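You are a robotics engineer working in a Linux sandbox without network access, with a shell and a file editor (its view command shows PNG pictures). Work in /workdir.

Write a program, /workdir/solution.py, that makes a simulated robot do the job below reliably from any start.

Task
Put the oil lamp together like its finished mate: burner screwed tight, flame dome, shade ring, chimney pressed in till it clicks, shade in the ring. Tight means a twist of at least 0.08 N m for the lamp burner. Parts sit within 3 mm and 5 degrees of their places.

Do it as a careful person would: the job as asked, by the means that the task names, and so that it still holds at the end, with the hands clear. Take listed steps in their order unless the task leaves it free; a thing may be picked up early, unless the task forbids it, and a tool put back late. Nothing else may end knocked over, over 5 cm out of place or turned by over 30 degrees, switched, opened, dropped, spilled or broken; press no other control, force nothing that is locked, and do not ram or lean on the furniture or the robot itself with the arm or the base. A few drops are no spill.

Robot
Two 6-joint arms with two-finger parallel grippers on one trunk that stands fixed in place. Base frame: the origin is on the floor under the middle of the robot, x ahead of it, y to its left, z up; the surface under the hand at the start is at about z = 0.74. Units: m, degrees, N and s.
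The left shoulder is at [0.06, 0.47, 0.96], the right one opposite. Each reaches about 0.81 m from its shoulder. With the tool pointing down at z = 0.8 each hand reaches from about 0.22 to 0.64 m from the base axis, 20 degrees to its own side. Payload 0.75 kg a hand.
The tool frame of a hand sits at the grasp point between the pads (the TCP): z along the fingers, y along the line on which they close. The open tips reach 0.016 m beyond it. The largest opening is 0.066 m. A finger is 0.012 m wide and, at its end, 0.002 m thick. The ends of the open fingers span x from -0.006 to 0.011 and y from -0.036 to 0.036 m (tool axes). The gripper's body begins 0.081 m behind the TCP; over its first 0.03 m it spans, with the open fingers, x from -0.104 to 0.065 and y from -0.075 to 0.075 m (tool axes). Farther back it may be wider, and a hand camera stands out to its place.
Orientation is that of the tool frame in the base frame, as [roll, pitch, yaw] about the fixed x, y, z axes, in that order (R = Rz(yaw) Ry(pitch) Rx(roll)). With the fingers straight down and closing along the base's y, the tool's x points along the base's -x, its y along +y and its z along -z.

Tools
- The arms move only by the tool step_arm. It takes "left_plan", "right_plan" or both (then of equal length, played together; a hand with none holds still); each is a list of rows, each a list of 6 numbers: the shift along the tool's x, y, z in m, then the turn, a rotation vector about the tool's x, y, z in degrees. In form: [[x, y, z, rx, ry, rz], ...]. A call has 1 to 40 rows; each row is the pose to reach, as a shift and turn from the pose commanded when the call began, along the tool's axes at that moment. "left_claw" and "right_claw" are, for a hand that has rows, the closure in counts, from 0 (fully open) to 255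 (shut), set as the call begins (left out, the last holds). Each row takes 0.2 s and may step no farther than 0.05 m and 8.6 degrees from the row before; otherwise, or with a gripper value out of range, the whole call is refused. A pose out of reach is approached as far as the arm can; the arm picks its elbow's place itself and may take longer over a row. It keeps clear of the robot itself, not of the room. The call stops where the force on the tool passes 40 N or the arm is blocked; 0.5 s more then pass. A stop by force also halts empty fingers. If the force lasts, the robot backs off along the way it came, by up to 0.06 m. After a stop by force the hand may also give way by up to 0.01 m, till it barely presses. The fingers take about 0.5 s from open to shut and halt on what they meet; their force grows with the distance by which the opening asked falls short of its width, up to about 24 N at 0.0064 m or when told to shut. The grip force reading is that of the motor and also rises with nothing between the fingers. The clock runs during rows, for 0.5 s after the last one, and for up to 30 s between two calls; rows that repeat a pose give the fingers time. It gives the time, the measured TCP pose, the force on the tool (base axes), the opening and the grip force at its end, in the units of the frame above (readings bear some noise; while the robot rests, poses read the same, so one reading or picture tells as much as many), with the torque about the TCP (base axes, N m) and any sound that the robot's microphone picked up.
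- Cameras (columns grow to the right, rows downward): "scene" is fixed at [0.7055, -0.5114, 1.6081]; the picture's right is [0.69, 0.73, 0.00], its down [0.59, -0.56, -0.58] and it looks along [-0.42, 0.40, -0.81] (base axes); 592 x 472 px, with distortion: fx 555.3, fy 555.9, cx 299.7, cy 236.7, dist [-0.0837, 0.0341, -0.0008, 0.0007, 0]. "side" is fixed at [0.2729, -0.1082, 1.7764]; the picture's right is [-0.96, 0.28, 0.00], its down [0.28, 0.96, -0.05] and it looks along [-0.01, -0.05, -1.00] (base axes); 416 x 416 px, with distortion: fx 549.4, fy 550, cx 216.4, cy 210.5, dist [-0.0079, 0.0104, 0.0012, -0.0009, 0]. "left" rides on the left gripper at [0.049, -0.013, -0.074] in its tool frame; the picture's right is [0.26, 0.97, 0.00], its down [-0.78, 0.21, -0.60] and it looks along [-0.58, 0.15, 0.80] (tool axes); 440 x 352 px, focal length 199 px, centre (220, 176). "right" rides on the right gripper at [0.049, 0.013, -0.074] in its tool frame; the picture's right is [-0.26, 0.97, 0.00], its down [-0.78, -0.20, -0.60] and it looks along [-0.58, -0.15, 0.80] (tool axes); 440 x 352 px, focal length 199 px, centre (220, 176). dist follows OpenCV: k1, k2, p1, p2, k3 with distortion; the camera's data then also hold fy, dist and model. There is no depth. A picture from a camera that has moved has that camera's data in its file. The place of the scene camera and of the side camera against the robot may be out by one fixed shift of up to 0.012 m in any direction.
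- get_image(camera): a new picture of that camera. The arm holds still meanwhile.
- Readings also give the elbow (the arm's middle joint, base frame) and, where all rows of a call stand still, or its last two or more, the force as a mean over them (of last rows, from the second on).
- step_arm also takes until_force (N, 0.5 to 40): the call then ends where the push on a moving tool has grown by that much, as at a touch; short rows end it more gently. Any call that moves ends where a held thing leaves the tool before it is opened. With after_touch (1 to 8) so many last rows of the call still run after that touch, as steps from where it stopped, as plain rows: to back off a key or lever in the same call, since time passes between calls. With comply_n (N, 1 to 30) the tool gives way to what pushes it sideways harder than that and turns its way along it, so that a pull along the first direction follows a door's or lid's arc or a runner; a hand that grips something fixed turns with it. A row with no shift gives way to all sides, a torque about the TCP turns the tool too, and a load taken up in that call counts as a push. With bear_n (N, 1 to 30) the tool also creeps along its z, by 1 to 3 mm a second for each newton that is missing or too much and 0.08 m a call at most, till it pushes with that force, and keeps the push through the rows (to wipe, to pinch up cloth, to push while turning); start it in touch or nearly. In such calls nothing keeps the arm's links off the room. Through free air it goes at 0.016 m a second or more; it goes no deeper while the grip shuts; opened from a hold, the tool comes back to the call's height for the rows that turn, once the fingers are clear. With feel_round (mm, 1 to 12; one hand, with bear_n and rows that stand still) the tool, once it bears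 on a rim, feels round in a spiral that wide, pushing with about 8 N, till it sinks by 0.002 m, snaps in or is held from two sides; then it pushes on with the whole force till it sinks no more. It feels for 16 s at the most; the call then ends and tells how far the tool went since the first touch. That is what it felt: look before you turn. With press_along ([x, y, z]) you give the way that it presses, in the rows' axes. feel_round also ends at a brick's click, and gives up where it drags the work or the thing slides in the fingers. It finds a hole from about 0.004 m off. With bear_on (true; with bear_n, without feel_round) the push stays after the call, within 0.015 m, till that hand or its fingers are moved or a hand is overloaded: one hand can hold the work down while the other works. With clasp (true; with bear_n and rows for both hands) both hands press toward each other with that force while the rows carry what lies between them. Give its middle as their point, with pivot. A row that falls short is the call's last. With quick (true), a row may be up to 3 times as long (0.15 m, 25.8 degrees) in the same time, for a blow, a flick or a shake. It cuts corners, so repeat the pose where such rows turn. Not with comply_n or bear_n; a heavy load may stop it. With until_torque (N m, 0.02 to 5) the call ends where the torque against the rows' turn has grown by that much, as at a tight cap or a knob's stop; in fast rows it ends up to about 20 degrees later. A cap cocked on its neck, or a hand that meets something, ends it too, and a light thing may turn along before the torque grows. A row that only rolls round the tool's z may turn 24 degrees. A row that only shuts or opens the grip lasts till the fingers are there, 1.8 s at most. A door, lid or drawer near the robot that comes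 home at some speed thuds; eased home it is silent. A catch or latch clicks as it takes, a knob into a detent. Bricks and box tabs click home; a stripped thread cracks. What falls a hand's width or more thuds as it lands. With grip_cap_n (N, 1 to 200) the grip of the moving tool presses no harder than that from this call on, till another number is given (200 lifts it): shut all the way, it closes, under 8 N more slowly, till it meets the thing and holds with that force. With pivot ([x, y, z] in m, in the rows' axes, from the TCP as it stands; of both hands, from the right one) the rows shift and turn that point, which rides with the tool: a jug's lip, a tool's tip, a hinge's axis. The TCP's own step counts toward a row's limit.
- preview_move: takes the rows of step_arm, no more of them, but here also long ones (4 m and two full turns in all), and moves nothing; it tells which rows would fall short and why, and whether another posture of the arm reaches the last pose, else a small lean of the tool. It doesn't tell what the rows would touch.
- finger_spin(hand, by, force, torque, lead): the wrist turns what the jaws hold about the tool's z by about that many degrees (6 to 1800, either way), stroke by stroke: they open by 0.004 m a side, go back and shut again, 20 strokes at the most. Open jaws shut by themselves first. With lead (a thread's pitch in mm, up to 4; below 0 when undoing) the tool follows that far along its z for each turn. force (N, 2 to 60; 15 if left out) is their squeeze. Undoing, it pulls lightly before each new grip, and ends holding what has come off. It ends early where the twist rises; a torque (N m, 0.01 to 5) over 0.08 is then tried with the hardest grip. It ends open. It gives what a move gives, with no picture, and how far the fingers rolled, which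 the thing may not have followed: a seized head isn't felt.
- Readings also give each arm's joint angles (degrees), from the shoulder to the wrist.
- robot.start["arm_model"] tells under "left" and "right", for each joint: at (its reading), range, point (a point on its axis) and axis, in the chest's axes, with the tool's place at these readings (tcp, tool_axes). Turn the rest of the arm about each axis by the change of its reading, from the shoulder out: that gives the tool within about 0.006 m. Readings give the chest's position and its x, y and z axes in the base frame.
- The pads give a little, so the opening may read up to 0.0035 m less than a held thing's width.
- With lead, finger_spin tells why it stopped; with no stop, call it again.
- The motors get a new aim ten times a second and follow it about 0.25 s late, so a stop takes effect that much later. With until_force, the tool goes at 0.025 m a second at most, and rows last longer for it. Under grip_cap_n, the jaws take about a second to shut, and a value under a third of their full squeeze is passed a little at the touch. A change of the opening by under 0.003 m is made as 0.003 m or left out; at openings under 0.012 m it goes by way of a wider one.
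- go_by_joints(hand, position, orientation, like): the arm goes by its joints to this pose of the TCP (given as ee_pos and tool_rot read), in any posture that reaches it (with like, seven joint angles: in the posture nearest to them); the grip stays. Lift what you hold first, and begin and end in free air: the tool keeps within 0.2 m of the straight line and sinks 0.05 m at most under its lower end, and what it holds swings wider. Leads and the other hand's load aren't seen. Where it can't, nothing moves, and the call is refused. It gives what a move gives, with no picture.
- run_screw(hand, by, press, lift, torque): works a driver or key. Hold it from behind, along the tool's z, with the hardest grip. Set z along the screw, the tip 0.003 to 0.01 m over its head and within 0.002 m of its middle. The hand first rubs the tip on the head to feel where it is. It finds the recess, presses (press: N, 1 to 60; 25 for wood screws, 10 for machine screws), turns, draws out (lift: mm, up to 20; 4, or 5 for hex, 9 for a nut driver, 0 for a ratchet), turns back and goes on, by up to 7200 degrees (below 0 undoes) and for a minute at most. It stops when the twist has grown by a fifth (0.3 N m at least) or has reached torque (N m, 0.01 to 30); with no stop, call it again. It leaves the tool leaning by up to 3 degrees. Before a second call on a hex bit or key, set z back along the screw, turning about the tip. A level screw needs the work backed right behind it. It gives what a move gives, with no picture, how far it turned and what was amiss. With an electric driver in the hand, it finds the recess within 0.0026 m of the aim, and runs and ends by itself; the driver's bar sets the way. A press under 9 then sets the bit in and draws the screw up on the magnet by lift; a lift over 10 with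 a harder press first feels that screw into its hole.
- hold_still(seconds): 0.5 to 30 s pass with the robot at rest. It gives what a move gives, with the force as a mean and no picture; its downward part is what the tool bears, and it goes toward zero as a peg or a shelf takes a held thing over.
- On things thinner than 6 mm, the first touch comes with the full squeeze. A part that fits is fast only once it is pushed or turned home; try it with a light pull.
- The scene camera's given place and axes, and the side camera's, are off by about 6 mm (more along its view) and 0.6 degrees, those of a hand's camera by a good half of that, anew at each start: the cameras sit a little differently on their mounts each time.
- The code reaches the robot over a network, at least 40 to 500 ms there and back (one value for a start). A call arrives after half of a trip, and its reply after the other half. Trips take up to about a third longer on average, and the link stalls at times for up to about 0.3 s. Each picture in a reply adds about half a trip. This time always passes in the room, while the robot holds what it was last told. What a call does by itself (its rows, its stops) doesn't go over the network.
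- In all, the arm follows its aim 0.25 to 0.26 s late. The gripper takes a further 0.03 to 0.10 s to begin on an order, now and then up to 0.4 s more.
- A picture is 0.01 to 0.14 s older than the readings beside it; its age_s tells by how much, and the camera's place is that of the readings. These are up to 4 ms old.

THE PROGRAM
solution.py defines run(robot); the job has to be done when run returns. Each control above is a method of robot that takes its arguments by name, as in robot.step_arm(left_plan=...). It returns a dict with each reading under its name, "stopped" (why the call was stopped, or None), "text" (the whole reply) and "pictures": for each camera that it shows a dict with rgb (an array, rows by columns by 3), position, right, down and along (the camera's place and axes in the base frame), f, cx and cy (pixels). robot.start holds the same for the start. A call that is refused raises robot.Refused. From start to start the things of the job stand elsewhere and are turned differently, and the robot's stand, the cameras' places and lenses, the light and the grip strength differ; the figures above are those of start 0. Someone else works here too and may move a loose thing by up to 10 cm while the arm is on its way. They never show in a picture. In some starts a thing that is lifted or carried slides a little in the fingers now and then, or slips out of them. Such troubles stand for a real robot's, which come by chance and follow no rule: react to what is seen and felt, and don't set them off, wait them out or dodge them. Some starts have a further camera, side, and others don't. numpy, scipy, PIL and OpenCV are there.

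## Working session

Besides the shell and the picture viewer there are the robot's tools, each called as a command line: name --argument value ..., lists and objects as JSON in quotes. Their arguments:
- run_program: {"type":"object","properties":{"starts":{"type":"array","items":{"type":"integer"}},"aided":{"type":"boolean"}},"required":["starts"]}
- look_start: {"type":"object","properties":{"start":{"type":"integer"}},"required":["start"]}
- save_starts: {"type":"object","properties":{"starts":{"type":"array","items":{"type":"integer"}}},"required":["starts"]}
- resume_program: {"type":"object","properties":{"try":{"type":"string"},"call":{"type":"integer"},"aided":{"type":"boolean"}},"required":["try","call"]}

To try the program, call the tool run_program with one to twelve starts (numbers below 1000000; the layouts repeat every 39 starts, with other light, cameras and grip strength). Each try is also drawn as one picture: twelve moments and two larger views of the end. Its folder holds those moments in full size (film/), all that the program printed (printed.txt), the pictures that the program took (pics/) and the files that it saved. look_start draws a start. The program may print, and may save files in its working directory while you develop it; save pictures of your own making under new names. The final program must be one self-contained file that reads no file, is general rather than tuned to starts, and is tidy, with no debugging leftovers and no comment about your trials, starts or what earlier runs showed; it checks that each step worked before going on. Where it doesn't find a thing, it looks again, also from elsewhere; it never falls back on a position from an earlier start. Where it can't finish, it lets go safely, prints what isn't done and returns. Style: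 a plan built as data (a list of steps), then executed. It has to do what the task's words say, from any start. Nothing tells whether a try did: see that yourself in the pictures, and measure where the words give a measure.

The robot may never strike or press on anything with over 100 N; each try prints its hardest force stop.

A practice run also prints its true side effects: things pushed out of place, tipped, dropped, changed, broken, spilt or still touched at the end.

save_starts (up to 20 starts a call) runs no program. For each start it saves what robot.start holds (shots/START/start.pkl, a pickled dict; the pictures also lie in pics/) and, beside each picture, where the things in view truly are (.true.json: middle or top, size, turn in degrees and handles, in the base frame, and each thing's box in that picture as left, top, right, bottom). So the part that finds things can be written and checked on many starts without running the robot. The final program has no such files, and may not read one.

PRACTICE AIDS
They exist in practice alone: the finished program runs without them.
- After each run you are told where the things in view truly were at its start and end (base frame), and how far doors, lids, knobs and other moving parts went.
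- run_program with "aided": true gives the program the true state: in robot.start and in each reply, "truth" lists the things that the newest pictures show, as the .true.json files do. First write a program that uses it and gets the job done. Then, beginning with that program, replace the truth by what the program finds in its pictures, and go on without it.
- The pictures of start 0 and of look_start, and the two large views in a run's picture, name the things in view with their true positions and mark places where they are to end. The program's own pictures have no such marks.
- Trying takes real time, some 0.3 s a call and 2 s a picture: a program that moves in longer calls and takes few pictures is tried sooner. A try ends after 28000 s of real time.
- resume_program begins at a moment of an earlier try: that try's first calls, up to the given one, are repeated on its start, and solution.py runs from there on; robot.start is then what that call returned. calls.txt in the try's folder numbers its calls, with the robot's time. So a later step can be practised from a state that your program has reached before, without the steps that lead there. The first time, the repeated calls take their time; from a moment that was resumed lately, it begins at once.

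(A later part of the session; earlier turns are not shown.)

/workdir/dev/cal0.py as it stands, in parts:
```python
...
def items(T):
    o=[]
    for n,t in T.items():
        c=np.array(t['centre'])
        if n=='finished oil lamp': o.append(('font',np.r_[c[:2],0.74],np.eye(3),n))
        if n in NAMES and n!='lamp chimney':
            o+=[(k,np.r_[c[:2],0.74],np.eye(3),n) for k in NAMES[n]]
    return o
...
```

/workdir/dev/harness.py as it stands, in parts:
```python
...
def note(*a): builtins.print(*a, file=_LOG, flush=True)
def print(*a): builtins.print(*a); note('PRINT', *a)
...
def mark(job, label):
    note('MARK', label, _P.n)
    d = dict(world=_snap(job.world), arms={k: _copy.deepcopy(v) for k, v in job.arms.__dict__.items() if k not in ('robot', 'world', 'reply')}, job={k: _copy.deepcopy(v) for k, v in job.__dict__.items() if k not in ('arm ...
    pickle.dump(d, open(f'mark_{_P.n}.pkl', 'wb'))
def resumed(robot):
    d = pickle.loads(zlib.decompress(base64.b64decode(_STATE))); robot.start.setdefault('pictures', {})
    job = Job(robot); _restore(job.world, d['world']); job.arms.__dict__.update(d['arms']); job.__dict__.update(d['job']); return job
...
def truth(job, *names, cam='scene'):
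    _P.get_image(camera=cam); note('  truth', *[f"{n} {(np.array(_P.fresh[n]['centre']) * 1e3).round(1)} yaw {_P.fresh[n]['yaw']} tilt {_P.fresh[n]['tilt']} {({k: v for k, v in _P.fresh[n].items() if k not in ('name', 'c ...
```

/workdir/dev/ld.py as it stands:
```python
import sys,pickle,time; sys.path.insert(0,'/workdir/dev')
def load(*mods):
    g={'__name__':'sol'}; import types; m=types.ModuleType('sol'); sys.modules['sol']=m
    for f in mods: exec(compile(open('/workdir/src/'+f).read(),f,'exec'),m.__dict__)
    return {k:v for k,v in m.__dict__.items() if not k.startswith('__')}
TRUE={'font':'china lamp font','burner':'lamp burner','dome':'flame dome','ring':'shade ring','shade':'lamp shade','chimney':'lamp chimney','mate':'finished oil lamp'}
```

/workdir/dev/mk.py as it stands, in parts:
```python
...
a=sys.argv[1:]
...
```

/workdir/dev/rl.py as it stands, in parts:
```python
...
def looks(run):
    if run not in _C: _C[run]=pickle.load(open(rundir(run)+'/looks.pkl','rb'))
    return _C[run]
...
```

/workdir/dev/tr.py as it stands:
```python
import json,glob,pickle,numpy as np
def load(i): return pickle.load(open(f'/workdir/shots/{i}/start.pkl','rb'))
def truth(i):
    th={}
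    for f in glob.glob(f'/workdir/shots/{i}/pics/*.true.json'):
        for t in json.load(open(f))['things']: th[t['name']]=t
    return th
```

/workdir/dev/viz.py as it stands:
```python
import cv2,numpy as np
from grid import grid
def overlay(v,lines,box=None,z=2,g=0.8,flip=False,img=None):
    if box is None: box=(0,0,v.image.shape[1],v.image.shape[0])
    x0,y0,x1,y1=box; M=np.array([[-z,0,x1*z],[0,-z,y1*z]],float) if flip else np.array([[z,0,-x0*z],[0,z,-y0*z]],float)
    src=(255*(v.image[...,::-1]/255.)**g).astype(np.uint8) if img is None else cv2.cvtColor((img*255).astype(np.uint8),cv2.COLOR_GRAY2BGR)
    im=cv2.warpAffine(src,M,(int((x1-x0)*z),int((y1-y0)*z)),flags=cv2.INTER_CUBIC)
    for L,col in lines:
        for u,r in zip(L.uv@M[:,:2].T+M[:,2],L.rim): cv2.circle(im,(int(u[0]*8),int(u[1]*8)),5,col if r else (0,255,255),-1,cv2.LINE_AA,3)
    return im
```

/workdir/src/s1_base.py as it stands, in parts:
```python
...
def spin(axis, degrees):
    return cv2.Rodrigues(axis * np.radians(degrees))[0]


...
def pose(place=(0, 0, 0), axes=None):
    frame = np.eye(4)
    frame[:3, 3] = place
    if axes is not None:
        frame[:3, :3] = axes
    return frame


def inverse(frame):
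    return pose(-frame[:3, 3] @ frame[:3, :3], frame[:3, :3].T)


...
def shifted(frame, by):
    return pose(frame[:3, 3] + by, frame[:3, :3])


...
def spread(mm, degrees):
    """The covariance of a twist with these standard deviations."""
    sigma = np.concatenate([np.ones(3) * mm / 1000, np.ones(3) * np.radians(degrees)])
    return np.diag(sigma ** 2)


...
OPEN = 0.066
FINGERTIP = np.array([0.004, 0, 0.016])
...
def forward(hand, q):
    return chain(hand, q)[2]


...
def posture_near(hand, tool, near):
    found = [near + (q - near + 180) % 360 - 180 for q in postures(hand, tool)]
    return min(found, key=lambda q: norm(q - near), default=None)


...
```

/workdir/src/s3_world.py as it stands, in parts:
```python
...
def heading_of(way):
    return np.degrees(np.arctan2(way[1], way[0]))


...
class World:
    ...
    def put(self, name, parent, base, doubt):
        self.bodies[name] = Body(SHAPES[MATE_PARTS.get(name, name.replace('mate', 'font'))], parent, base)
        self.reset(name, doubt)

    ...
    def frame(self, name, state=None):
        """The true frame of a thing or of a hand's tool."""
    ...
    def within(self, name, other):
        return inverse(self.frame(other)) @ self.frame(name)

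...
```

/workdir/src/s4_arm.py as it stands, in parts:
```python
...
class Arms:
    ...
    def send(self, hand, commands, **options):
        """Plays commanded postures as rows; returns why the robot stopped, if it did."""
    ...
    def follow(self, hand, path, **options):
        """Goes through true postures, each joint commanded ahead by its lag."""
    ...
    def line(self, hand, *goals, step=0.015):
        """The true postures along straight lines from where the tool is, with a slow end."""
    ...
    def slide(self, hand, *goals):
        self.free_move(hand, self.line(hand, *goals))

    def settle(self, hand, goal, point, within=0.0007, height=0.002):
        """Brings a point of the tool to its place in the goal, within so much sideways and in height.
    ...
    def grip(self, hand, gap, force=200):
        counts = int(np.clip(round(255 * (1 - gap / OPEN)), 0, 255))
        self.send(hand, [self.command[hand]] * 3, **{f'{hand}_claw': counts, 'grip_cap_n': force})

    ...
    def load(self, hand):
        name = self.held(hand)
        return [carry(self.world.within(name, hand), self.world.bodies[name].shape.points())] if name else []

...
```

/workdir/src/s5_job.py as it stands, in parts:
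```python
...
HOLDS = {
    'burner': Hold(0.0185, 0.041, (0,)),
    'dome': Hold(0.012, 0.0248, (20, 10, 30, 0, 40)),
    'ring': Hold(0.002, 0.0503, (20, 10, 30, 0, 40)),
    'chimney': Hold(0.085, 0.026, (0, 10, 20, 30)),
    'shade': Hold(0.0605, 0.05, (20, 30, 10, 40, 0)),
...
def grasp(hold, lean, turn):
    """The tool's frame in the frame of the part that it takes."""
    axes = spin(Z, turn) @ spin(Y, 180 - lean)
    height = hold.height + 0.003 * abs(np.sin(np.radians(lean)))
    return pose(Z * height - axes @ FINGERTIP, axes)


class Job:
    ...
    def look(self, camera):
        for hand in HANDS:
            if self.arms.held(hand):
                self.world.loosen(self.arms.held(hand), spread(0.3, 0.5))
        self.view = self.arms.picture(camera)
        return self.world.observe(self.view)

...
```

```bash
cd /workdir; cat dev/harness.py dev/mk.py dev/last.sh dev/e2.py dev/rl.py
```

```text
# ======== development harness
import pickle, builtins, time as _time, copy as _copy, traceback, base64, zlib
np.set_printoptions(linewidth=220, suppress=True, precision=2)
_LOG = open('log.txt', 'w')
def note(*a): builtins.print(*a, file=_LOG, flush=True)
def print(*a): builtins.print(*a); note('PRINT', *a)
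_TRUE={'china lamp font':'font','lamp burner':'burner','flame dome':'dome','shade ring':'ring','lamp shade':'shade','lamp chimney':'chimney','finished oil lamp':'mate'}
def _snap(w):
    d = {k: _copy.deepcopy(v) for k, v in w.__dict__.items() if k not in ('bodies', 'options', 'last_fit')}
    d['bodies'] = {n: (b.parent, b.base.copy()) for n, b in w.bodies.items()}
    return d
def _restore(w, d):
    for n, (p, b) in d['bodies'].items(): w.put(n, p, b, np.eye(6))
    w.__dict__.update({k: v for k, v in d.items() if k != 'bodies'})
class _Proxy:
    def __init__(s, robot):
        s.robot, s.start, s.Refused, s.n, s.looks, s.calls, s.truth = robot, robot.start, robot.Refused, _RESUME_AT, [], [], {}
        s.seen(robot.start)
    def seen(s, r):
        s.fresh = {_TRUE[t['name']]: t for t in r.get('truth', []) if t['name'] in _TRUE}; s.truth.update(s.fresh)
        if 'burner' in s.fresh:
            t = s.fresh['burner']; t['centre'] = np.array(t['centre']) - spin(Z, t['yaw']) @ [0.005, 0, 0]
    def __getattr__(s, name):
        def f(**k):
            try: r = getattr(s.robot, name)(**k)
            except s.Refused as e: note('REFUSED', name, e); raise
            s.n += 1; s.seen(r)
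            s.calls.append((s.n, name, k, {a: b for a, b in r.items() if a != 'pictures'}))
            if name == 'get_image': s.pic = (s.n, k['camera'], {a: b for a, b in r['pictures'][k['camera']].items() if a != 'rgb'})
            elif name != 'preview_move':
                h = k.get('hand') or ('left' if 'left_plan' in k else 'right'); extra = {a: b for a, b in k.items() if a not in ('left_plan', 'right_plan', 'position', 'orientation', 'like', 'hand')}
                note(f"#{s.n} {r['time']:.1f}s {name[:4]} {h[0]} n={len(k.get(h + '_plan', []))}", extra or '', (np.array(r[h + '_ee_pos']) * 1e3).round(1), 'gap', round(r[h + '_finger_gap'] * 1e3, 1), 'F', r[h + '_wrist_force'], r[h + '_ft_torque'], r['stopped'] or '', *[l for l in r['text'].split('\n') if any(x in l.lower() for x in ('sound', 'hear', 'click', 'thud', 'reach', 'crack'))])
            return r
        return f
_RESUME_AT, _STATE = 0, None
def _wrap(cls, name, before=None, after=None):
    old = getattr(cls, name)
    def new(self, *a, **k):
        if before: before(self, *a, **k)
        r = old(self, *a, **k)
        if after: after(self, r, *a, **k)
        return r
    setattr(cls, name, new)
def _before_view(w, camera, picture):
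    if hasattr(_P, 'pic') and 'pic' in _P.__dict__: _P.looks.append((*_P.pic, _snap(w), dict(_P.fresh)))
def _after_track(w, r, view, name):
    if r is not None:
        f = w.last_fit; _T.append(f"{name[:2] if ' ' not in name else 'ms'}{'' if r else '!'}:{f.quality:.2f}/{f.share:.1f}/{w.surprise if f.quality > 0.5 else -1:.0f}" if f else name[:2] + ':none')
def _after_observe(w, r, view):
    o = []
    for n, t in _P.fresh.items():
        if n in w.bodies and r.get(n) and n != 'mate': o.append(f"{n[:2]}{((w.middle(n) - t['centre']) * 1e3).round(1)}" + (f"t{angle(w.frame(n)[:3, 2], Z):.1f}/{t['tilt']}" if w.bodies[n].parent else ''))
    note(f'#{_P.n} look {view.camera}', *_T, '| err', *o); _T.clear()
def _after_search(w, r, name, views): note('search', name, [v.camera for v in views], r, np.round(sorted([e for e, f in w.options])[::-1][:3], 2), w.middle(name).round(3).tolist() if r else ''); _T.clear()
def _after_settle(a, r, hand, goal, point, *x, **k): note('  settle', r, (carry(a.world.frame(hand), point) - carry(goal, point)) * 1e3, np.degrees(change(goal, a.world.frame(hand))[3:]), 'q', a.world.posture(hand).round(0))
_T = []
_wrap(World, 'view', _before_view); _wrap(World, 'track', None, _after_track); _wrap(World, 'observe', None, _after_observe); _wrap(World, 'search', None, _after_search)
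_wrap(World, 'fit_fingers', None, lambda w, r, v: note('fingers', v.camera, r, w.state[w.slot[v.camera, 'mount']][:3] * 1e3))
_wrap(Arms, 'settle', None, _after_settle)
def mark(job, label):
    note('MARK', label, _P.n)
    d = dict(world=_snap(job.world), arms={k: _copy.deepcopy(v) for k, v in job.arms.__dict__.items() if k not in ('robot', 'world', 'reply')}, job={k: _copy.deepcopy(v) for k, v in job.__dict__.items() if k not in ('arms', 'world', 'views', 'view')})
    pickle.dump(d, open(f'mark_{_P.n}.pkl', 'wb'))
def resumed(robot):
    d = pickle.loads(zlib.decompress(base64.b64decode(_STATE))); robot.start.setdefault('pictures', {})
    job = Job(robot); _restore(job.world, d['world']); job.arms.__dict__.update(d['arms']); job.__dict__.update(d['job']); return job
_run = run
def run(robot):
    global _P
    _P = _Proxy(robot); t = _time.time()
    try: (globals().get('experiment') or _run)(_P)
    except Exception: note(traceback.format_exc()); builtins.print(traceback.format_exc()[-900:])
    finally:
        pickle.dump((_P.looks, _P.calls), open('looks.pkl', 'wb')); note('real', round(_time.time() - t), 'cpu', round(_time.process_time()))

def truth(job, *names, cam='scene'):
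    _P.get_image(camera=cam); note('  truth', *[f"{n} {(np.array(_P.fresh[n]['centre']) * 1e3).round(1)} yaw {_P.fresh[n]['yaw']} tilt {_P.fresh[n]['tilt']} {({k: v for k, v in _P.fresh[n].items() if k not in ('name', 'centre', 'size', 'yaw', 'tilt', 'foot_top_z', 'box')}) or ''};" for n in names if n in _P.fresh])
"""mk.py [final] | [exp.py] [run call]"""
import sys,glob,base64,zlib
s=''.join(open(f).read() for f in sorted(glob.glob('/workdir/src/s*.py')))
a=sys.argv[1:]
if a[:1]!=['final']:
    s+=open('/workdir/dev/harness.py').read()
    if a and a[0].endswith('.py'): s+=open('/workdir/dev/'+a.pop(0)).read()
    if a: s+=f"\n_RESUME_AT={a[1]}\n_STATE={base64.b64encode(zlib.compress(open(f'/workdir/runs/{a[0]}/mark_{a[1]}.pkl','rb').read()))!r}\n"
compile(s,'solution.py','exec'); open('/workdir/solution.py','w').write(s)
#!/bin/bash
d=${2:-$(ls -d /workdir/runs/* | tail -1)}
awk '/^  est/{printf " |%s", $0; next} /^  truth/{printf " |%s", $0; next} {printf "\n%s", $0}' $d/log.txt | sed "s/  */ /g; s/step //; s/truth //; s/\[ /[/g; s/, 'grip_cap_n': 200//" | cut -c1-${1:-250}
def experiment(robot):
    job=resumed(robot); a,w=job.arms,job.world; h='right'
    def rep(): note('  est',(w.joints[h]-a.command[h])[5].round(2)); truth(job,'burner','font')
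    def twist(deg,P,step=6,**k):
        c=forward(h,a.command[h]); qs=[a.command[h]]
        for t in np.linspace(0,deg,int(abs(deg)/step)+1)[1:]: qs.append(posture_near(h,c@P@pose(axes=spin(Z,t))@inverse(P),qs[-1]))
        return a.send(h,qs[1:],**k)
    P=pose([w.within('burner',h)[0,3],0,0])
    a.follow(h,a.line(h,shifted(w.frame(h),-Z*0.008),step=0.004)); twist(300,P,7.8); rep()
    a.grip(h,OPEN); w.put('burner','font',pose(Z*0.0904),spread([.5,.5,1],.5))
    a.slide(h,shifted(w.frame(h),Z*0.015))
    a.send(h,list(np.linspace(a.command[h],np.r_[a.command[h][:5],-155],16)[1:])); job.look(h)
    turn=heading_of(w.within(h,'burner')[:3,1])-90; g=grasp(HOLDS['burner'],0,turn)
    for up in (0.006,0.004,0.002,0):
        a.settle(h,shifted(w.frame('burner')@g,Z*up),FINGERTIP,0.001,0.001); a.grip(h,0,5); note('tip height',carry(w.within(h,'burner'),FINGERTIP)*1e3); a.grip(h,OPEN)
    job.look(h); a.settle(h,w.frame('burner')@g,FINGERTIP,0.001,0.001)
    a.grip(h,0); rep(); mark(job,'regrip')
    P=pose([w.within('burner',h)[0,3],0,0])
    a.follow(h,a.line(h,shifted(w.frame(h),-Z*0.008),step=0.004))
    for k in range(14):
        twist(20,P,5); rep()
"""rl.py run call[:name[:half_mm]] ...   replays looks offline and draws them"""
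from ld import *
globals().update(load('s1_base.py','s2_vision.py','s3_world.py'))
from viz import *
import glob
np.set_printoptions(linewidth=200,suppress=True,precision=2)
def rundir(r): return glob.glob(f'/workdir/runs/{r}*')[0]
_C={}
def looks(run):
    if run not in _C: _C[run]=pickle.load(open(rundir(run)+'/looks.pkl','rb'))
    return _C[run]
def get(run,n):
    n_,cam,pic,d,truth=[l for l in looks(run)[0] if l[0]==n][0]; w=World()
    for k,(p,b) in d['bodies'].items(): w.put(k,p,b,np.eye(6))
    import copy; w.__dict__.update({k:copy.deepcopy(v) for k,v in d.items() if k!='bodies'})
    ns=[c[0] for c in looks(run)[1] if c[1]=='get_image']; fs=sorted(glob.glob(rundir(run)+'/pics/*.png'),key=lambda s:int(s.split('/')[-1].split('_')[0])); f=fs[len(fs)-len(ns)+ns.index(n)]; assert cam in f.split('/')[-1]
    pic=dict(pic,rgb=cv2.imread(f)[...,::-1]); return w,w.view(cam,pic),truth
def draw(run,n,name=None,half=None,size=440,observe=True,lines=True,cls=None):
    w,v,truth=get(run,n)
    if observe: res=w.observe(v)
    else: res={}
    L=[(v.outline(b.shape,w.frame(k),w.screens(k),2),(0,0,255) if res.get(k) else (255,0,255)) for k,b in w.bodies.items() if v.depth(w.middle(k))>0.03 and lines]
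    flip=v.camera in HANDS; img=None if cls is None else v.colours[cls]*(0.5+0.5*v.free)+0.2*(1-v.free)
    if name is None: im=overlay(v,L,None,size/v.image.shape[1],flip=flip,img=img)
    else:
        m=w.middle(name); u=v.project(m); r=(half/1000 if half else w.bodies[name].shape.size*1.5)*v.scale(m); im=overlay(v,L,np.r_[u-r,u+r],size/2/r,flip=flip,img=img)
    cv2.putText(im,f'{run} #{n}',(3,14),0,0.45,(255,255,0),1); return im
if __name__=='__main__':
    run=sys.argv[1]; ims=[]; size=440; cols=3
    for a in sys.argv[2:]:
        if a[0]=='s': size=int(a[1:]); continue
        if a[0]=='c': cols=int(a[1:]); continue
        if a[0]=='r': run=a[1:]; continue
        raw=a.endswith('-'); pre=a.endswith('<'); cls=a.split('=')[1] if '=' in a else None; a=a.split('=')[0].rstrip('-<').split(':')
        ims.append(draw(run,int(a[0]),a[1] if len(a)>1 else None,float(a[2]) if len(a)>2 else None,size,not pre,not raw,cls))
    grid(ims,min(cols,len(ims)),'/workdir/out/g.png')
```

View /workdir/start0/pics/000_scene.png

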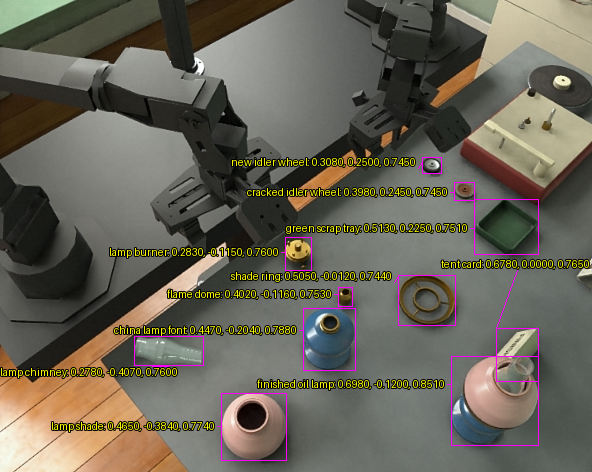

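```bash
cd /workdir; ls runs; ls runs/013*; bash dev/last.sh 220 | tail -45; cat shots/0/pics/*scene.true.json | python3 -c "
import json,sys
for t in json.load(sys.stdin): print(t)"
```

```text
003_start0
004_start0
005_start0
006_start2
006_start27
007_start7
008_start25
008_start27
009_start0
009_start1018
010_start0
011_start0
012_start0
013_start0
calls.txt
film
film.png
log.txt
looks.pkl
mark_119.pkl
pics
printed.txt
solution.py
#100 139.0s r n=3 {'right_claw': 0} [444.6 -207.5 859.4] gap 66.0 F [-5.3, -3.1, -0.9] [0.09, -0.26, 0.03] 
#101 140.3s r n=3 [445.3 -207. 874.6] gap 66.0 F [1.4, 0.8, -5.6] [0.13, -0.24, 0.01] 
#102 144.0s r n=15 [446.8 -206.3 877.7] gap 66.0 F [10.0, 5.9, -3.5] [-0.16, 0.19, 0.01] 
#103 look right sh:0.88/0.3/1 fo:0.89/0.8/2 ri:0.79/0.4/3 bu:0.76/1.0/3 do:1.00/0.8/0 | err fo[2.1 -3.1 0. ] do[2.7 -2.5 0.5] ri[2.6 -2.1 0.5] sh[3.1 -2.3 0.5] bu[2. -2.6 0.3]t0.4/0
#104 145.7s r n=2 [442. -204.8 872.6] gap 66.0 F [11.2, 7.6, -2.9] [-0.06, 0.26, 0.0] 
#105 146.6s r n=1 [441.7 -205.5 868.9] gap 66.0 F [-2.1, -2.2, 3.0] [-0.16, 0.02, 0.01] 
#106 148.0s r n=3 [442.4 -204.4 871.4] gap 66.0 F [2.3, 0.0, 2.9] [-0.11, 0.26, -0.02] 
 settle True [0.44 -0.22 0.47] [-0.24 0.03 -0.28] q [35. 28. 86. 0. 66. -152.]
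#107 151.1s r n=3 {'right_claw': 255, 'grip_cap_n': 5} [441.8 -204.2 870.8] gap 39.8 F [-2.1, -2.5, 2.1] [0.06, -0.16, 0.04] 
tip height [-0.35 -0.26 24.26]
#108 152.7s r n=3 {'right_claw': 0} [441.5 -204.5 869.2] gap 65.8 F [3.3, 2.6, 1.4] [-0.22, 0.17, 0.0] 
 settle True [-0.87 -0.12 0.24] [-0.27 0.24 0.05] q [35. 29. 86. 0. 66. -152.]
#109 155.6s r n=3 {'right_claw': 255, 'grip_cap_n': 5} [440.4 -204.4 869.2] gap 39.8 F [-3.4, -2.3, 0.3] [-0.17, 0.05, 0.02] 
tip height [0.02 -1.81 22.72]
#110 157.6s r n=3 {'right_claw': 0} [440.1 -204.3 869.3] gap 65.8 F [-3.9, -3.4, -0.4] [0.04, -0.22, 0.03] 
#111 158.5s r n=1 [442.6 -204.8 866.6] gap 65.8 F [-8.1, -4.8, 1.2] [-0.19, 0.09, 0.0] 
 settle True [0.46 -0.51 -0.52] [-0.48 0.61 0.08] q [34. 29. 86. 0. 66. -152.]
#112 161.6s r n=3 {'right_claw': 255, 'grip_cap_n': 5} [444.5 -204.2 866.4] gap 39.8 F [0.0, 1.6, 1.7] [-0.1, 0.23, -0.01] 
tip height [0.06 2.52 19.92]
#113 163.2s r n=3 {'right_claw': 0} [444.4 -204.1 866.3] gap 65.8 F [-0.9, -0.4, 1.4] [-0.12, 0.12, 0.04] 
#114 164.1s r n=1 [442.9 -204. 864.1] gap 65.8 F [8.2, 6.1, -4.2] [0.05, 0.03, -0.04] 
 settle True [0.85 0.34 -0.94] [-0.25 0.19 0.25] q [35. 29. 86. 0. 65. -152.]
#115 166.9s r n=3 {'right_claw': 255, 'grip_cap_n': 5} [442.9 -204.2 864.7] gap 46.8 F [5.1, 3.3, 0.1] [0.02, -0.18, 0.0] 
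tip height [-0.19 1.06 18.41]
#116 168.4s r n=3 {'right_claw': 0} [442.6 -203.8 865. ] gap 65.8 F [7.1, 5.2, -3.8] [0.0, 0.08, -0.02] 
#117 look right sh:0.87/0.3/1 fo:0.89/0.7/6 bu:0.81/1.0/2 ri:0.85/0.3/1 do:1.00/0.7/1 | err fo[2.1 -3.1 0. ] do[2.9 -2.6 0.5] ri[2.7 -2.2 0.5] sh[3.2 -2.4 0.5] bu[2.6 -2.4 0.3]t0.6/0
 settle True [0.75 0.49 0.2 ] [-0.11 -0.44 -0.56] q [35. 29. 87. 0. 65. -152.]
#118 170.4s r n=3 {'right_claw': 255} [442.8 -204.1 865.7] gap 39.3 F [5.8, 4.4, 0.0] [-0.2, -0.05, 0.02] | est 0.01 | burner [445.5 -202.2 850. ] yaw -72.0 tilt 0 ; font [446. -202. 788.] yaw -73.0 tilt 0 ;
MARK regrip 119
#120 172.2s r n=3 [443.3 -203.9 865.5] gap 39.3 F [-2.2, -1.5, 18.7] [-0.27, 0.27, 0.0] 
#121 173.7s r n=4 [443. -202.6 865.1] gap 39.3 F [-6.9, -3.6, 14.1] [-0.28, 0.29, 0.01] | est -0.43 | burner [445.1 -202. 850. ] yaw -91.0 tilt 0 ; font [446. -202. 788.] yaw -74.0 tilt 0 ;
#123 175.6s r n=4 [443.2 -201.4 865.7] gap 39.3 F [-3.7, -3.2, 14.0] [-0.29, 0.38, -0.04] | est -0.24 | burner [445.8 -201.3 850. ] yaw -111.0 tilt 0 ; font [446. -202. 788.] yaw -74.0 tilt 0 ;
#125 177.5s r n=4 [444.4 -200.7 865.3] gap 39.3 F [-9.8, -7.8, 15.1] [0.15, -0.07, -0.03] | est -0.07 | burner [445.3 -202.2 850. ] yaw -131.0 tilt 0 ; font [446. -202. 788.] yaw -74.0 tilt 0 ;
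#127 179.6s r n=4 [445.2 -200.2 865.3] gap 39.3 F [-2.9, -3.0, 14.8] [-0.35, 0.83, 0.03] | est -0.25 | burner [445.4 -201.7 850. ] yaw -152.0 tilt 0 ; font [446. -202. 788.] yaw -74.0 tilt 0 ;
#129 181.7s r n=4 [446.4 -199.9 865.2] gap 39.3 F [-8.8, -7.2, 14.3] [0.0, -0.21, 0.01] | est -0.29 | burner [445.9 -202.2 850. ] yaw -171.0 tilt 0 ; font [446. -202. 788.] yaw -74.0 tilt 0 ;
#131 183.5s r n=4 [447.5 -200.2 865. ] gap 39.3 F [-4.6, -3.7, 14.3] [-0.32, 0.14, 0.08] | est -0.68 | burner [445.9 -202. 850. ] yaw 169.0 tilt 0 ; font [446. -202. 788.] yaw -74.0 tilt 0 ;
#133 185.4s r n=4 [448.3 -200.9 865. ] gap 39.3 F [0.5, -1.1, 13.6] [-0.42, 0.15, 0.1] | est -0.5 | burner [445.3 -201.6 850. ] yaw 149.0 tilt 0 ; font [446. -202. 788.] yaw -74.0 tilt 0 ;
#135 187.3s r n=4 [449.1 -201.8 864.6] gap 39.3 F [-4.3, -3.4, 13.4] [-0.16, 0.14, 0.02] | est -0.41 | burner [446.1 -201.9 850. ] yaw 129.0 tilt 0 ; font [446. -202. 788.] yaw -74.0 tilt 0 ;
#137 189.2s r n=4 [449.9 -202.7 864.7] gap 39.3 F [-4.6, -4.8, 14.8] [-0.28, -0.04, 0.08] | est -0.63 | burner [445.6 -201.7 850. ] yaw 109.0 tilt 0 ; font [446. -202. 788.] yaw -74.0 tilt 0 ;
#139 191.1s r n=4 [449.7 -203.8 864.5] gap 39.3 F [1.6, 0.1, 16.7] [-0.23, 0.41, 0.01] | est -0.41 | burner [445.9 -201. 850. ] yaw 89.0 tilt 0 ; font [446. -201. 788.] yaw -74.0 tilt 0 ;
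#141 193.0s r n=4 [449.7 -204.9 864.4] gap 39.3 F [-3.2, -3.1, 14.8] [0.1, -0.01, -0.01] | est -0.42 | burner [446.2 -201.7 850. ] yaw 69.0 tilt 0 ; font [446. -201. 788.] yaw -74.0 tilt 0 ;
#143 194.9s r n=4 [448.9 -205.5 864.6] gap 39.3 F [-5.0, -3.6, 17.0] [0.12, 0.05, 0.07] | est -0.28 | burner [445.7 -201.8 849. ] yaw 49.0 tilt 0 ; font [446. -201. 788.] yaw -74.0 tilt 0 ;
#145 196.9s r n=4 [447.6 -206.1 864.3] gap 39.3 F [-9.1, -7.4, 11.7] [0.21, -0.17, 0.06] | est -0.62 | burner [445.6 -201.4 849. ] yaw 29.0 tilt 0 ; font [446. -201. 788.] yaw -74.0 tilt 0 ;
#147 198.7s r n=4 [446.5 -206.2 864.2] gap 39.3 F [1.0, -0.7, 15.3] [-0.2, 0.34, 0.07] | est -0.65 | burner [446.1 -200.8 849. ] yaw 9.0 tilt 0 ; font [446. -201. 788.] yaw -74.0 tilt 0 ;
real 98 cpu 1
time_s
things
```

```bash
cd /workdir; cat > dev/e3.py <<'EOF'
def experiment(robot):
    job=resumed(robot); a,w=job.arms,job.world; h='right'
    def rep(): note('  est',(w.joints[h]-a.command[h])[5].round(2)); truth(job,'burner','font')
    def twist(deg,P,step=6,**k):
        c=forward(h,a.command[h]); qs=[a.command[h]]
        for t in np.linspace(0,deg,int(abs(deg)/step)+1)[1:]: qs.append(posture_near(h,c@P@pose(axes=spin(Z,t))@inverse(P),qs[-1]))
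        return a.send(h,qs[1:],**k)
    P=pose([w.within('burner',h)[0,3],0,0])
    a.follow(h,a.line(h,shifted(w.frame(h),-Z*0.008),step=0.004)); twist(300,P,7.8); rep()
    a.grip(h,OPEN); w.put('burner','font',pose(Z*0.0895),spread([.5,.5,1],.5))
    a.slide(h,shifted(w.frame(h),Z*0.015))
    a.send(h,list(np.linspace(a.command[h],np.r_[a.command[h][:5],-155],16)[1:])); job.look(h)
    turn=heading_of(w.within(h,'burner')[:3,1])-90; g=grasp(HOLDS['burner'],0,turn)
    a.settle(h,shifted(w.frame('burner')@g,Z*0.002),FINGERTIP,0.001,0.001)
    a.grip(h,0); rep(); mark(job,'regrip')
    P=pose([w.within('burner',h)[0,3],0,0])
    a.follow(h,a.line(h,shifted(w.frame(h),-Z*0.008),step=0.004))
    for k in range(15):
        twist(20,P,5); rep()
    a.grip(h,OPEN); a.slide(h,shifted(w.frame(h),Z*0.03))
EOF
python3 dev/mk.py e3.py 013_start0 119
```

```text
(no output)
```

resume_program --try "013_start0" --call 119 --aided true

```text
start 0: the program ran to its end; ended at 229 s after 46 calls; force stops 0; side effects: none; picture: runs/014_start0/film.png
truly, at the start (base frame, m): china lamp font middle [0.447, -0.204, 0.788], turned -74.0 degrees; flame dome middle [0.402, -0.116, 0.753], turned 82.0 degrees; shade ring middle [0.505, -0.012, 0.744], turned -53.0 degrees; lamp shade middle [0.465, -0.384, 0.774], turned -4.0 degrees; lamp burner middle [0.283, -0.115, 0.76], turned -24.0 degrees; lamp chimney middle [0.278, -0.407, 0.76], turned 40.0 degrees; cracked idler wheel middle [0.398, 0.245, 0.745], turned -90.0 degrees; new idler wheel middle [0.308, 0.25, 0.745], turned -90.0 degrees; green scrap tray middle [0.513, 0.225, 0.751], turned -90.0 degrees; finished oil lamp middle [0.698, -0.12, 0.851], turned -120.0 degrees; tent card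 middle [0.678, 0.0, 0.765], turned -90.0 degrees
truly, at the end (base frame, m): china lamp font middle [0.451, -0.206, 0.788], turned 27.0 degrees; flame dome middle [0.402, -0.116, 0.753], turned 82.0 degrees; shade ring middle [0.505, -0.012, 0.744], turned -53.0 degrees; lamp shade middle [0.465, -0.384, 0.774], turned -4.0 degrees; lamp burner middle [0.453, -0.201, 0.849], turned 63.0 degrees; lamp chimney middle [0.278, -0.407, 0.76], turned 40.0 degrees; finished oil lamp middle [0.698, -0.12, 0.851], turned -120.0 degrees; portable record player middle [0.428, 0.44, 0.796], turned -90.0 degrees; tent card middle [0.678, 0.0, 0.765], turned -90.0 degrees; turntable platter middle [0.368, 0.668, 0.76], turned -90.0 degrees; new idler wheel middle [0.308, 0.25, 0.745], turned -90.0 degrees; cracked idler wheel middle [0.398, 0.245, 0.745], turned -90.0 degrees
```

```bash
cd /workdir; bash dev/last.sh 240 | tail -32
```

```text
#120 172.2s r n=3 [443.3 -203.8 865.4] gap 39.3 F [-2.4, -2.4, 18.4] [-0.3, 0.27, -0.04] 
#121 180.5s r n=38 [445.3 -206.1 864.1] gap 39.3 F [-8.5, -6.9, 12.6] [0.23, -0.07, 0.05] | est -0.29 | burner [446.1 -201. 849. ] yaw -12.0 tilt 0 ; font [446. -201. 788.] yaw -74.0 tilt 0 ;
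#123 183.3s r n=3 {'right_claw': 0} [445.4 -206. 864.1] gap 66.0 F [5.1, 3.3, 0.9] [-0.1, 0.24, -0.03] 
#124 184.6s r n=3 [445.1 -203.9 879.5] gap 66.0 F [0.8, 0.8, -5.5] [0.11, -0.26, 0.01] 
#125 188.3s r n=15 [445.3 -203.5 882.9] gap 66.0 F [1.7, 0.1, -4.0] [0.05, 0.12, -0.05] 
#126 look right sh:0.95/0.3/0 fo:0.85/0.8/5 ri:0.82/0.5/3 bu:0.75/1.0/5 do:1.00/0.8/1 | err fo[2.2 -4. 0. ] do[2.8 -2.7 0.5] ri[2.6 -2.3 0.5] sh[3.2 -2.5 0.5] bu[2. -3.4 0.2]t0.4/0
#127 190.2s r n=3 [442.1 -202.8 866. ] gap 66.0 F [0.8, 0.3, 3.4] [-0.09, 0.2, 0.02] 
#128 191.1s r n=1 [440.5 -204. 863.7] gap 66.0 F [-5.7, -4.8, 1.5] [0.1, -0.18, -0.02] 
#129 192.5s r n=3 [440.4 -203.7 865.3] gap 66.0 F [2.6, 0.9, 2.4] [-0.2, 0.2, 0.0] 
#130 193.4s r n=1 [441.3 -204.2 865.1] gap 66.0 F [-4.2, -3.5, 2.6] [-0.08, 0.25, -0.02] 
 settle True [-0.75 -0.5 -0.7 ] [-0.28 -0.06 0.08] q [35. 29. 87. -0. 65. -153.]
#131 195.0s r n=3 {'right_claw': 255} [442.2 -204.3 864.8] gap 39.5 F [-1.2, 1.1, 4.0] [-0.44, 0.15, 0.03] | est 0.35 | burner [446.1 -202. 849. ] yaw -11.0 tilt 0 ; font [446. -202. 788.] yaw -74.0 tilt 0 ;
MARK regrip 132
#133 196.7s r n=3 [442.1 -203.5 864. ] gap 39.5 F [-0.2, 1.0, 17.3] [-0.2, 0.16, 0.02] 
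#134 198.2s r n=4 [442.2 -202. 864. ] gap 39.5 F [-7.4, -4.7, 13.6] [-0.31, 0.18, 0.13] | est -1.21 | burner [445.7 -201.5 849. ] yaw -30.0 tilt 0 ; font [446. -201. 788.] yaw -74.0 tilt 0 ;
#136 200.1s r n=4 [446.7 -202.9 863.8] gap 39.5 F [-4.1, -3.8, 14.2] [-0.78, 0.37, 0.16] | est -1.12 | burner [449.7 -204.2 849. ] yaw -49.0 tilt 0 ; font [450. -204. 788.] yaw -85.0 tilt 0 ;
#138 202.1s r n=4 [451.1 -207.1 864. ] gap 39.5 F [-6.1, -8.2, 11.8] [0.08, -0.17, 0.16] | est -1.55 | burner [453. -208.4 849. ] yaw -66.0 tilt 0 ; font [453. -209. 788.] yaw -102.0 tilt 0 ;
#140 203.9s r n=4 [451.2 -205.5 864.4] gap 39.3 F [-1.2, -2.9, 12.2] [-0.18, 0.16, 0.29] | est -2.4 | burner [451.2 -207.1 849. ] yaw -81.0 tilt 0 ; font [452. -207. 788.] yaw -117.0 tilt 0 ;
#142 205.8s r n=4 [450.7 -204.1 864.4] gap 39.5 F [-3.4, -4.8, 14.4] [0.19, 0.52, 0.32] | est -2.13 | burner [449.9 -206.1 849. ] yaw -100.0 tilt 0 ; font [450. -206. 788.] yaw -135.0 tilt 0 ;
#144 207.7s r n=4 [450.5 -202.8 864.1] gap 39.5 F [-2.5, -2.9, 13.9] [0.14, 0.45, 0.34] | est -2.01 | burner [448.4 -204.6 849. ] yaw -119.0 tilt 0 ; font [449. -204. 788.] yaw -155.0 tilt 0 ;
#146 209.5s r n=4 [450.6 -200.7 864. ] gap 39.5 F [-4.9, -3.1, 12.2] [0.11, 0.26, 0.31] | est -2.09 | burner [447.7 -201.7 849. ] yaw -138.0 tilt 0 ; font [448. -202. 788.] yaw -174.0 tilt 0 ;
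#148 211.4s r n=4 [451.6 -199.9 864.1] gap 39.5 F [-6.2, -4.3, 11.0] [0.18, -0.07, 0.27] | est -1.29 | burner [448.7 -200.2 849. ] yaw -159.0 tilt 0 ; font [448. -200. 788.] yaw 166.0 tilt 0 ;
#150 213.3s r n=4 [455.6 -203.2 864.1] gap 39.5 F [3.4, 1.7, 11.9] [-0.53, 0.28, 0.14] | est -1.44 | burner [452. -201.9 849. ] yaw -179.0 tilt 0 ; font [452. -202. 788.] yaw 145.0 tilt 0 ;
#152 215.2s r n=4 [459.9 -211. 864.2] gap 39.5 F [5.9, -0.7, 11.8] [-0.41, -0.01, 0.29] | est -2.02 | burner [456.7 -208.6 849. ] yaw 161.0 tilt 0 ; font [456. -209. 788.] yaw 125.0 tilt 0 ;
#154 217.1s r n=4 [459.3 -213.8 864.2] gap 39.5 F [7.7, 1.5, 15.4] [-0.56, 0.71, 0.34] | est -2.28 | burner [455.9 -210.1 849. ] yaw 142.0 tilt 0 ; font [456. -211. 788.] yaw 106.0 tilt 0 ;
#156 219.0s r n=4 [458.4 -215. 864.6] gap 39.5 F [4.7, -1.3, 16.5] [-0.29, 0.67, 0.37] | est -2.76 | burner [455.7 -211.2 849. ] yaw 123.0 tilt 0 ; font [455. -211. 788.] yaw 87.0 tilt 0 ;
#158 220.9s r n=4 [455.8 -214. 864.2] gap 39.5 F [1.7, -2.3, 14.9] [-0.01, 0.34, 0.29] | est -2.3 | burner [454. -208.9 849. ] yaw 102.0 tilt 0 ; font [454. -209. 788.] yaw 67.0 tilt 0 ;
#160 222.8s r n=4 [452.6 -213.3 864.1] gap 39.5 F [3.3, -0.6, 15.8] [-0.13, 0.31, 0.34] | est -1.88 | burner [452.3 -208. 849. ] yaw 82.0 tilt 0 ; font [452. -208. 788.] yaw 46.0 tilt 0 ;
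#162 224.7s r n=4 [450.2 -210.5 864. ] gap 39.5 F [-1.4, -2.8, 15.3] [0.04, 0.37, 0.28] | est -2.08 | burner [450.7 -205.5 849. ] yaw 63.0 tilt 0 ; font [451. -206. 788.] yaw 27.0 tilt 0 ;
#164 227.4s r n=3 {'right_claw': 0} [450.3 -211. 864.4] gap 66.0 F [-3.5, -2.8, 0.6] [0.2, -0.2, -0.04] 
#165 229.0s r n=4 [449. -208.8 895.5] gap 66.0 F [1.7, 1.0, -5.8] [0.12, -0.25, -0.01] 
real 69 cpu 1
```

```bash
cd /workdir/dev; python3 rl.py 014 126:burner:40- 126:dome:25- 126:ring:65- s420 c3; cd ..; python3 - <<'EOF'
import json,glob,numpy as np
N={'china lamp font':'font','lamp burner':'burner','flame dome':'dome','shade ring':'ring','lamp shade':'shade','lamp chimney':'chimney','finished oil lamp':'mate'}
oth={}
for s in range(39):
    T={}
    for f in glob.glob(f'shots/{s}/pics/*.true.json'):
        for t in json.load(open(f))['things']: T[t['name']]=t
    o=[]
    for k,v in N.items():
        if k in T and v!='mate':
            c=np.array(T[k]['centre'])[:2]; r=np.hypot(*(c-[.06,-.47])); l=np.hypot(*(c-[.06,.47]))
            o.append(f"{v[:2]} {r:.2f}/{l:.2f}")
    print(s,' '.join(o))
    for k,t in T.items():
        if k not in N: oth.setdefault(k,[]).append(t['centre']+t['size'])
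for k,v in oth.items(): v=np.array(v); print(k,len(v),v.min(0),v.max(0))
EOF
```

```text
0 fo 0.47/0.78 bu 0.42/0.63 do 0.49/0.68 ri 0.64/0.66 sh 0.41/0.95 ch 0.23/0.90
1 fo 0.54/0.70 bu 0.50/0.58 do 0.47/0.98 ri 0.71/0.64 sh 0.40/0.83 ch 0.60/0.88
2 fo 0.43/0.63 bu 0.55/0.74 do 0.49/0.50 ri 0.67/0.48 sh 0.49/0.87 ch 0.66/0.64
3 fo 0.35/0.92 bu 0.39/0.82 do 0.44/0.65 ri 0.65/0.53 sh 0.23/0.88 ch 0.54/0.73
4 fo 0.56/0.83 bu 0.56/0.61 do 0.53/0.91 ri 0.73/0.69 sh 0.43/0.74 ch 0.31/0.91
5 fo 0.54/0.71 bu 0.67/0.79 do 0.68/0.64 ri 0.75/0.54 sh 0.40/0.78 ch 0.56/0.89
6 fo 0.45/0.86 bu 0.37/0.71 do 0.37/0.84 ri 0.58/0.53 sh 0.40/1.05 ch 0.50/0.70
7 fo 0.55/0.87 bu 0.61/0.71 do 0.43/0.80 ri 0.56/0.61 sh 0.33/0.76 ch 0.52/0.49
8 fo 0.45/0.58 bu 0.45/0.76 do 0.38/0.68 ri 0.65/0.55 sh 0.28/0.83 ch 0.52/0.66
9 fo 0.47/0.64 bu 0.59/0.52 do 0.56/0.71 ri 0.69/0.41 sh 0.39/0.79 ch 0.54/0.80
10 fo 0.54/0.61 bu 0.54/0.46 do 0.69/0.55 ri 0.76/0.41 sh 0.35/0.71 ch 0.43/0.82
11 fo 0.64/0.65 bu 0.58/0.48 do 0.70/0.76 ri 0.69/0.51 sh 0.36/0.80 ch 0.60/0.79
12 fo 0.58/0.63 bu 0.46/0.62 do 0.67/0.66 ri 0.78/0.59 sh 0.67/0.90 ch 0.51/0.72
13 fo 0.48/0.75 bu 0.57/0.65 do 0.43/0.86 ri 0.68/0.73 sh 0.41/0.99 ch 0.58/0.97
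14 fo 0.41/0.74 bu 0.69/0.45 do 0.41/0.89 ri 0.61/0.61 sh 0.66/0.90 ch 0.57/0.78
15 fo 0.51/0.65 bu 0.67/0.45 do 0.28/0.72 ri 0.69/0.58 sh 0.44/0.87 ch 0.40/0.62
16 fo 0.50/0.79 bu 0.52/0.55 do 0.59/0.72 ri 0.79/0.58 sh 0.41/0.71 ch 0.61/0.59
17 fo 0.53/0.77 bu 0.68/0.47 do 0.43/0.70 ri 0.71/0.63 sh 0.49/0.62 ch 0.32/0.87
18 fo 0.50/0.69 bu 0.31/0.74 do 0.35/1.01 ri 0.61/0.53 sh 0.45/0.84 ch 0.43/0.99
19 fo 0.63/0.55 bu 0.55/0.69 do 0.68/0.71 ri 0.75/0.64 sh 0.53/0.96 ch 0.62/0.81
20 fo 0.54/0.64 bu 0.40/0.68 do 0.63/0.48 ri 0.73/0.55 sh 0.27/0.83 ch 0.47/0.79
21 fo 0.52/0.74 bu 0.66/0.55 do 0.62/0.80 ri 0.81/0.54 sh 0.48/0.58 ch 0.62/0.47
22 fo 0.55/0.65 bu 0.41/0.67 do 0.51/0.56 ri 0.63/0.45 sh 0.26/0.83 ch 0.41/0.77
23 fo 0.61/0.52 bu 0.61/0.85 do 0.37/0.80 ri 0.68/0.64 sh 0.51/0.72 ch 0.50/0.88
24 fo 0.44/0.70 bu 0.65/0.49 do 0.59/0.97 ri 0.71/0.65 sh 0.41/0.90 ch 0.60/0.75
25 fo 0.56/0.67 bu 0.59/0.51 do 0.40/0.82 ri 0.71/0.64 sh 0.29/0.86 ch 0.44/0.60
26 fo 0.48/0.58 bu 0.57/0.80 do 0.58/0.63 ri 0.70/0.65 sh 0.44/0.78 ch 0.25/0.90
27 fo 0.49/0.69 bu 0.68/0.68 do 0.66/0.77 ri 0.75/0.57 sh 0.40/0.80 ch 0.56/0.60
28 fo 0.50/0.76 bu 0.38/0.65 do 0.46/0.87 ri 0.60/0.55 sh 0.33/0.90 ch 0.31/0.72
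29 fo 0.54/0.90 bu 0.47/0.71 do 0.27/0.98 ri 0.66/0.71 sh 0.38/0.83 ch 0.41/1.00
30 fo 0.49/0.75 bu 0.64/0.42 do 0.53/0.50 ri 0.58/0.61 sh 0.31/0.83 ch 0.46/0.60
31 fo 0.62/0.72 bu 0.46/0.72 do 0.48/0.80 ri 0.72/0.51 sh 0.63/1.00 ch 0.57/0.58
32 fo 0.74/0.68 bu 0.82/0.52 do 0.60/0.71 ri 0.66/0.55 sh 0.49/0.81 ch 0.63/0.94
33 fo 0.57/0.79 bu 0.54/0.65 do 0.62/0.58 ri 0.72/0.61 sh 0.57/0.96 ch 0.74/0.77
34 fo 0.49/0.71 bu 0.58/0.87 do 0.44/0.64 ri 0.69/0.61 sh 0.48/0.95 ch 0.29/0.82
35 fo 0.58/0.49 bu 0.36/0.84 do 0.31/0.73 ri 0.56/0.69 sh 0.31/0.97 ch 0.50/0.83
36 fo 0.39/0.71 bu 0.48/0.55 do 0.48/0.79 ri 0.75/0.61 sh 0.34/0.88 ch 0.61/0.71
37 fo 0.51/0.75 bu 0.38/0.71 do 0.30/0.72 ri 0.61/0.55 sh 0.41/0.89 ch 0.56/1.00
38 fo 0.48/0.76 bu 0.52/0.60 do 0.55/0.67 ri 0.65/0.51 sh 0.24/0.87 ch 0.36/0.72
cracked idler wheel 39 [0.348 0.195 0.745 0.04  0.04  0.01 ] [0.498 0.395 0.745 0.04  0.04  0.01 ]
new idler wheel 39 [0.258 0.2   0.745 0.04  0.04  0.01 ] [0.408 0.4   0.745 0.04  0.04  0.01 ]
green scrap tray 34 [0.463 0.175 0.751 0.1   0.085 0.022] [0.613 0.375 0.751 0.1   0.085 0.022]
tent card 19 [ 0.628 -0.05   0.765  0.11   0.044  0.05 ] [0.728 0.15  0.765 0.11  0.044 0.05 ]
portable record player 8 [0.378 0.39  0.796 0.25  0.2   0.112] [0.528 0.49  0.796 0.25  0.2   0.112]
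```

View /workdir/out/g.png

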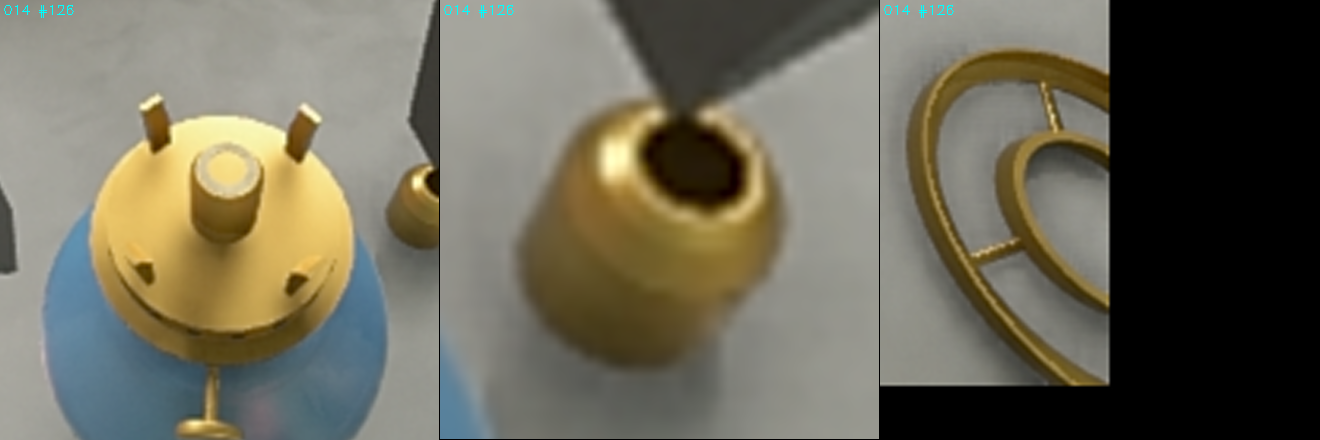

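```bash
cd /workdir; cp -r src src_ctx2; python3 - <<'EOF'
import pickle
l,c=pickle.load(open('runs/014_start0/looks.pkl','rb'))
print(c[5][3]['text']); print([k for k in c[5][3]])
import glob
for r in glob.glob('runs/*/looks.pkl'):
    try: l,c=pickle.load(open(r,'rb'))
    except Exception as e: continue
    for x in c:
        if x[3].get('stopped'): print(r,x[0],x[3]['text'][:400])
EOF
cat dev/ld.py dev/t_start.py; grep -n "finger_spin" -r runs/*/calls.txt | head -3
```

```text
time: 188.3
left_ee_pos: [0.2198, 0.4704, 1.0215]
left_tool_rot: [-179.9, 4.3, -179.7]
left_wrist_force: [-0.1, 1.0, 0.3]
left_ft_torque: [0.0, -0.03, 0.0]
left_finger_gap: 0.066
left_finger_force: 0.1
left_joint angles: [-0.2, -41.7, 0.0, 132.3, 0.1, 85.2, 0.0]
left_elbow: [-0.095, 0.469, 1.2241]
right_ee_pos: [0.4453, -0.2035, 0.8829]
right_tool_rot: [-180.0, -0.5, 9.4]
right_wrist_force: [1.7, 0.1, -4.0]
right_ft_torque: [0.05, 0.12, -0.05]
right_finger_gap: 0.066
right_finger_force: 0.2
right_joint angles: [34.8, 27.3, 0.0, 85.7, -0.3, 66.5, -154.6]
right_elbow: [0.216, -0.3609, 1.199]
right joints allow a turn about the tool's z of: [330.0, -20.0]
chest position: [0.0001, -0.0001, 0.9601]
chest axes: [[1.0, 0.0, 0.0], [0.0, 1.0, 0.0], [0.0, 0.0, 1.0]]
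['stopped', 'text', 'time', 'left_ee_pos', 'left_tool_rot', 'left_wrist_force', 'left_ft_torque', 'left_finger_gap', 'left_finger_force', 'left_joint angles', 'left_elbow', 'right_ee_pos', 'right_tool_rot', 'right_wrist_force', 'right_ft_torque', 'right_finger_gap', 'right_finger_force', 'right_joint angles', 'right_elbow', "right joints allow a turn about the tool's z of", 'chest position', 'chest axes', 'truth']
runs/011_start0/looks.pkl 49 time: 158.0
left_ee_pos: [0.2197, 0.4702, 1.0213]
left_tool_rot: [-179.9, 4.3, -179.7]
left_wrist_force: [-0.1, 0.4, -0.1]
left_ft_torque: [-0.02, 0.01, -0.01]
left_finger_gap: 0.066
left_finger_force: 0.1
left_joint angles: [-0.2, -41.7, 0.0, 132.3, 0.1, 85.2, 0.0]
left_elbow: [-0.095, 0.469, 1.224]
right_ee_pos: [0.4318, -0.2209, 0.858]
right_tool_rot: [-177.9, 2.1, 66.0]
right_wrist_force: [-2.
import sys,pickle,time; sys.path.insert(0,'/workdir/dev')
def load(*mods):
    g={'__name__':'sol'}; import types; m=types.ModuleType('sol'); sys.modules['sol']=m
    for f in mods: exec(compile(open('/workdir/src/'+f).read(),f,'exec'),m.__dict__)
    return {k:v for k,v in m.__dict__.items() if not k.startswith('__')}
TRUE={'font':'china lamp font','burner':'lamp burner','dome':'flame dome','ring':'shade ring','shade':'lamp shade','chimney':'lamp chimney','mate':'finished oil lamp'}
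from ld import *
globals().update(load('s1_base.py','s2_vision.py','s3_world.py'))
import tr
np.set_printoptions(linewidth=200,suppress=True,precision=1)
def start(i,cams):
    st=tr.load(i); w=World()
    for h in HANDS: w.joints[h]=np.delete(st[h+'_joint angles'],2); w.gap[h]=st[h+'_finger_gap']
    return st,w,[w.view(c,st['pictures'][c]) for c in cams]
if __name__=='__main__':
  cams=sys.argv[1].split(',')
  for i in eval(sys.argv[2]):
    t0=time.time(); st,w,V=start(i,cams); T=tr.truth(i); o=[]
    for n in('mate','shade','font','ring','burner','dome','chimney'):
        ok=w.search(n,V); t=T.get(TRUE[n]); ev=sorted([e for e,f in w.options],reverse=True)
        if not ok: o.append(f'{n} ---({ev[0] if ev else 0:.2f})'); continue
        e=norm(w.middle(n)[:2]-t['centre'][:2])*1e3 if t else -1
        far=[x for x,f in w.options if norm(f[:2,3]-w.frame(n)[:2,3])>0.045]
        o.append(f'{n[:2]} {e:.0f}{"!!" if e>22 else ""}({ev[0]:.2f}/{max(far,default=0):.2f})')
    print(i,' '.join(o),f'{time.time()-t0:.1f}s',flush=True)
runs/011_start0/calls.txt:47:47 108.0 s finger_spin
runs/011_start0/calls.txt:49:49 158.0 s finger_spin
```

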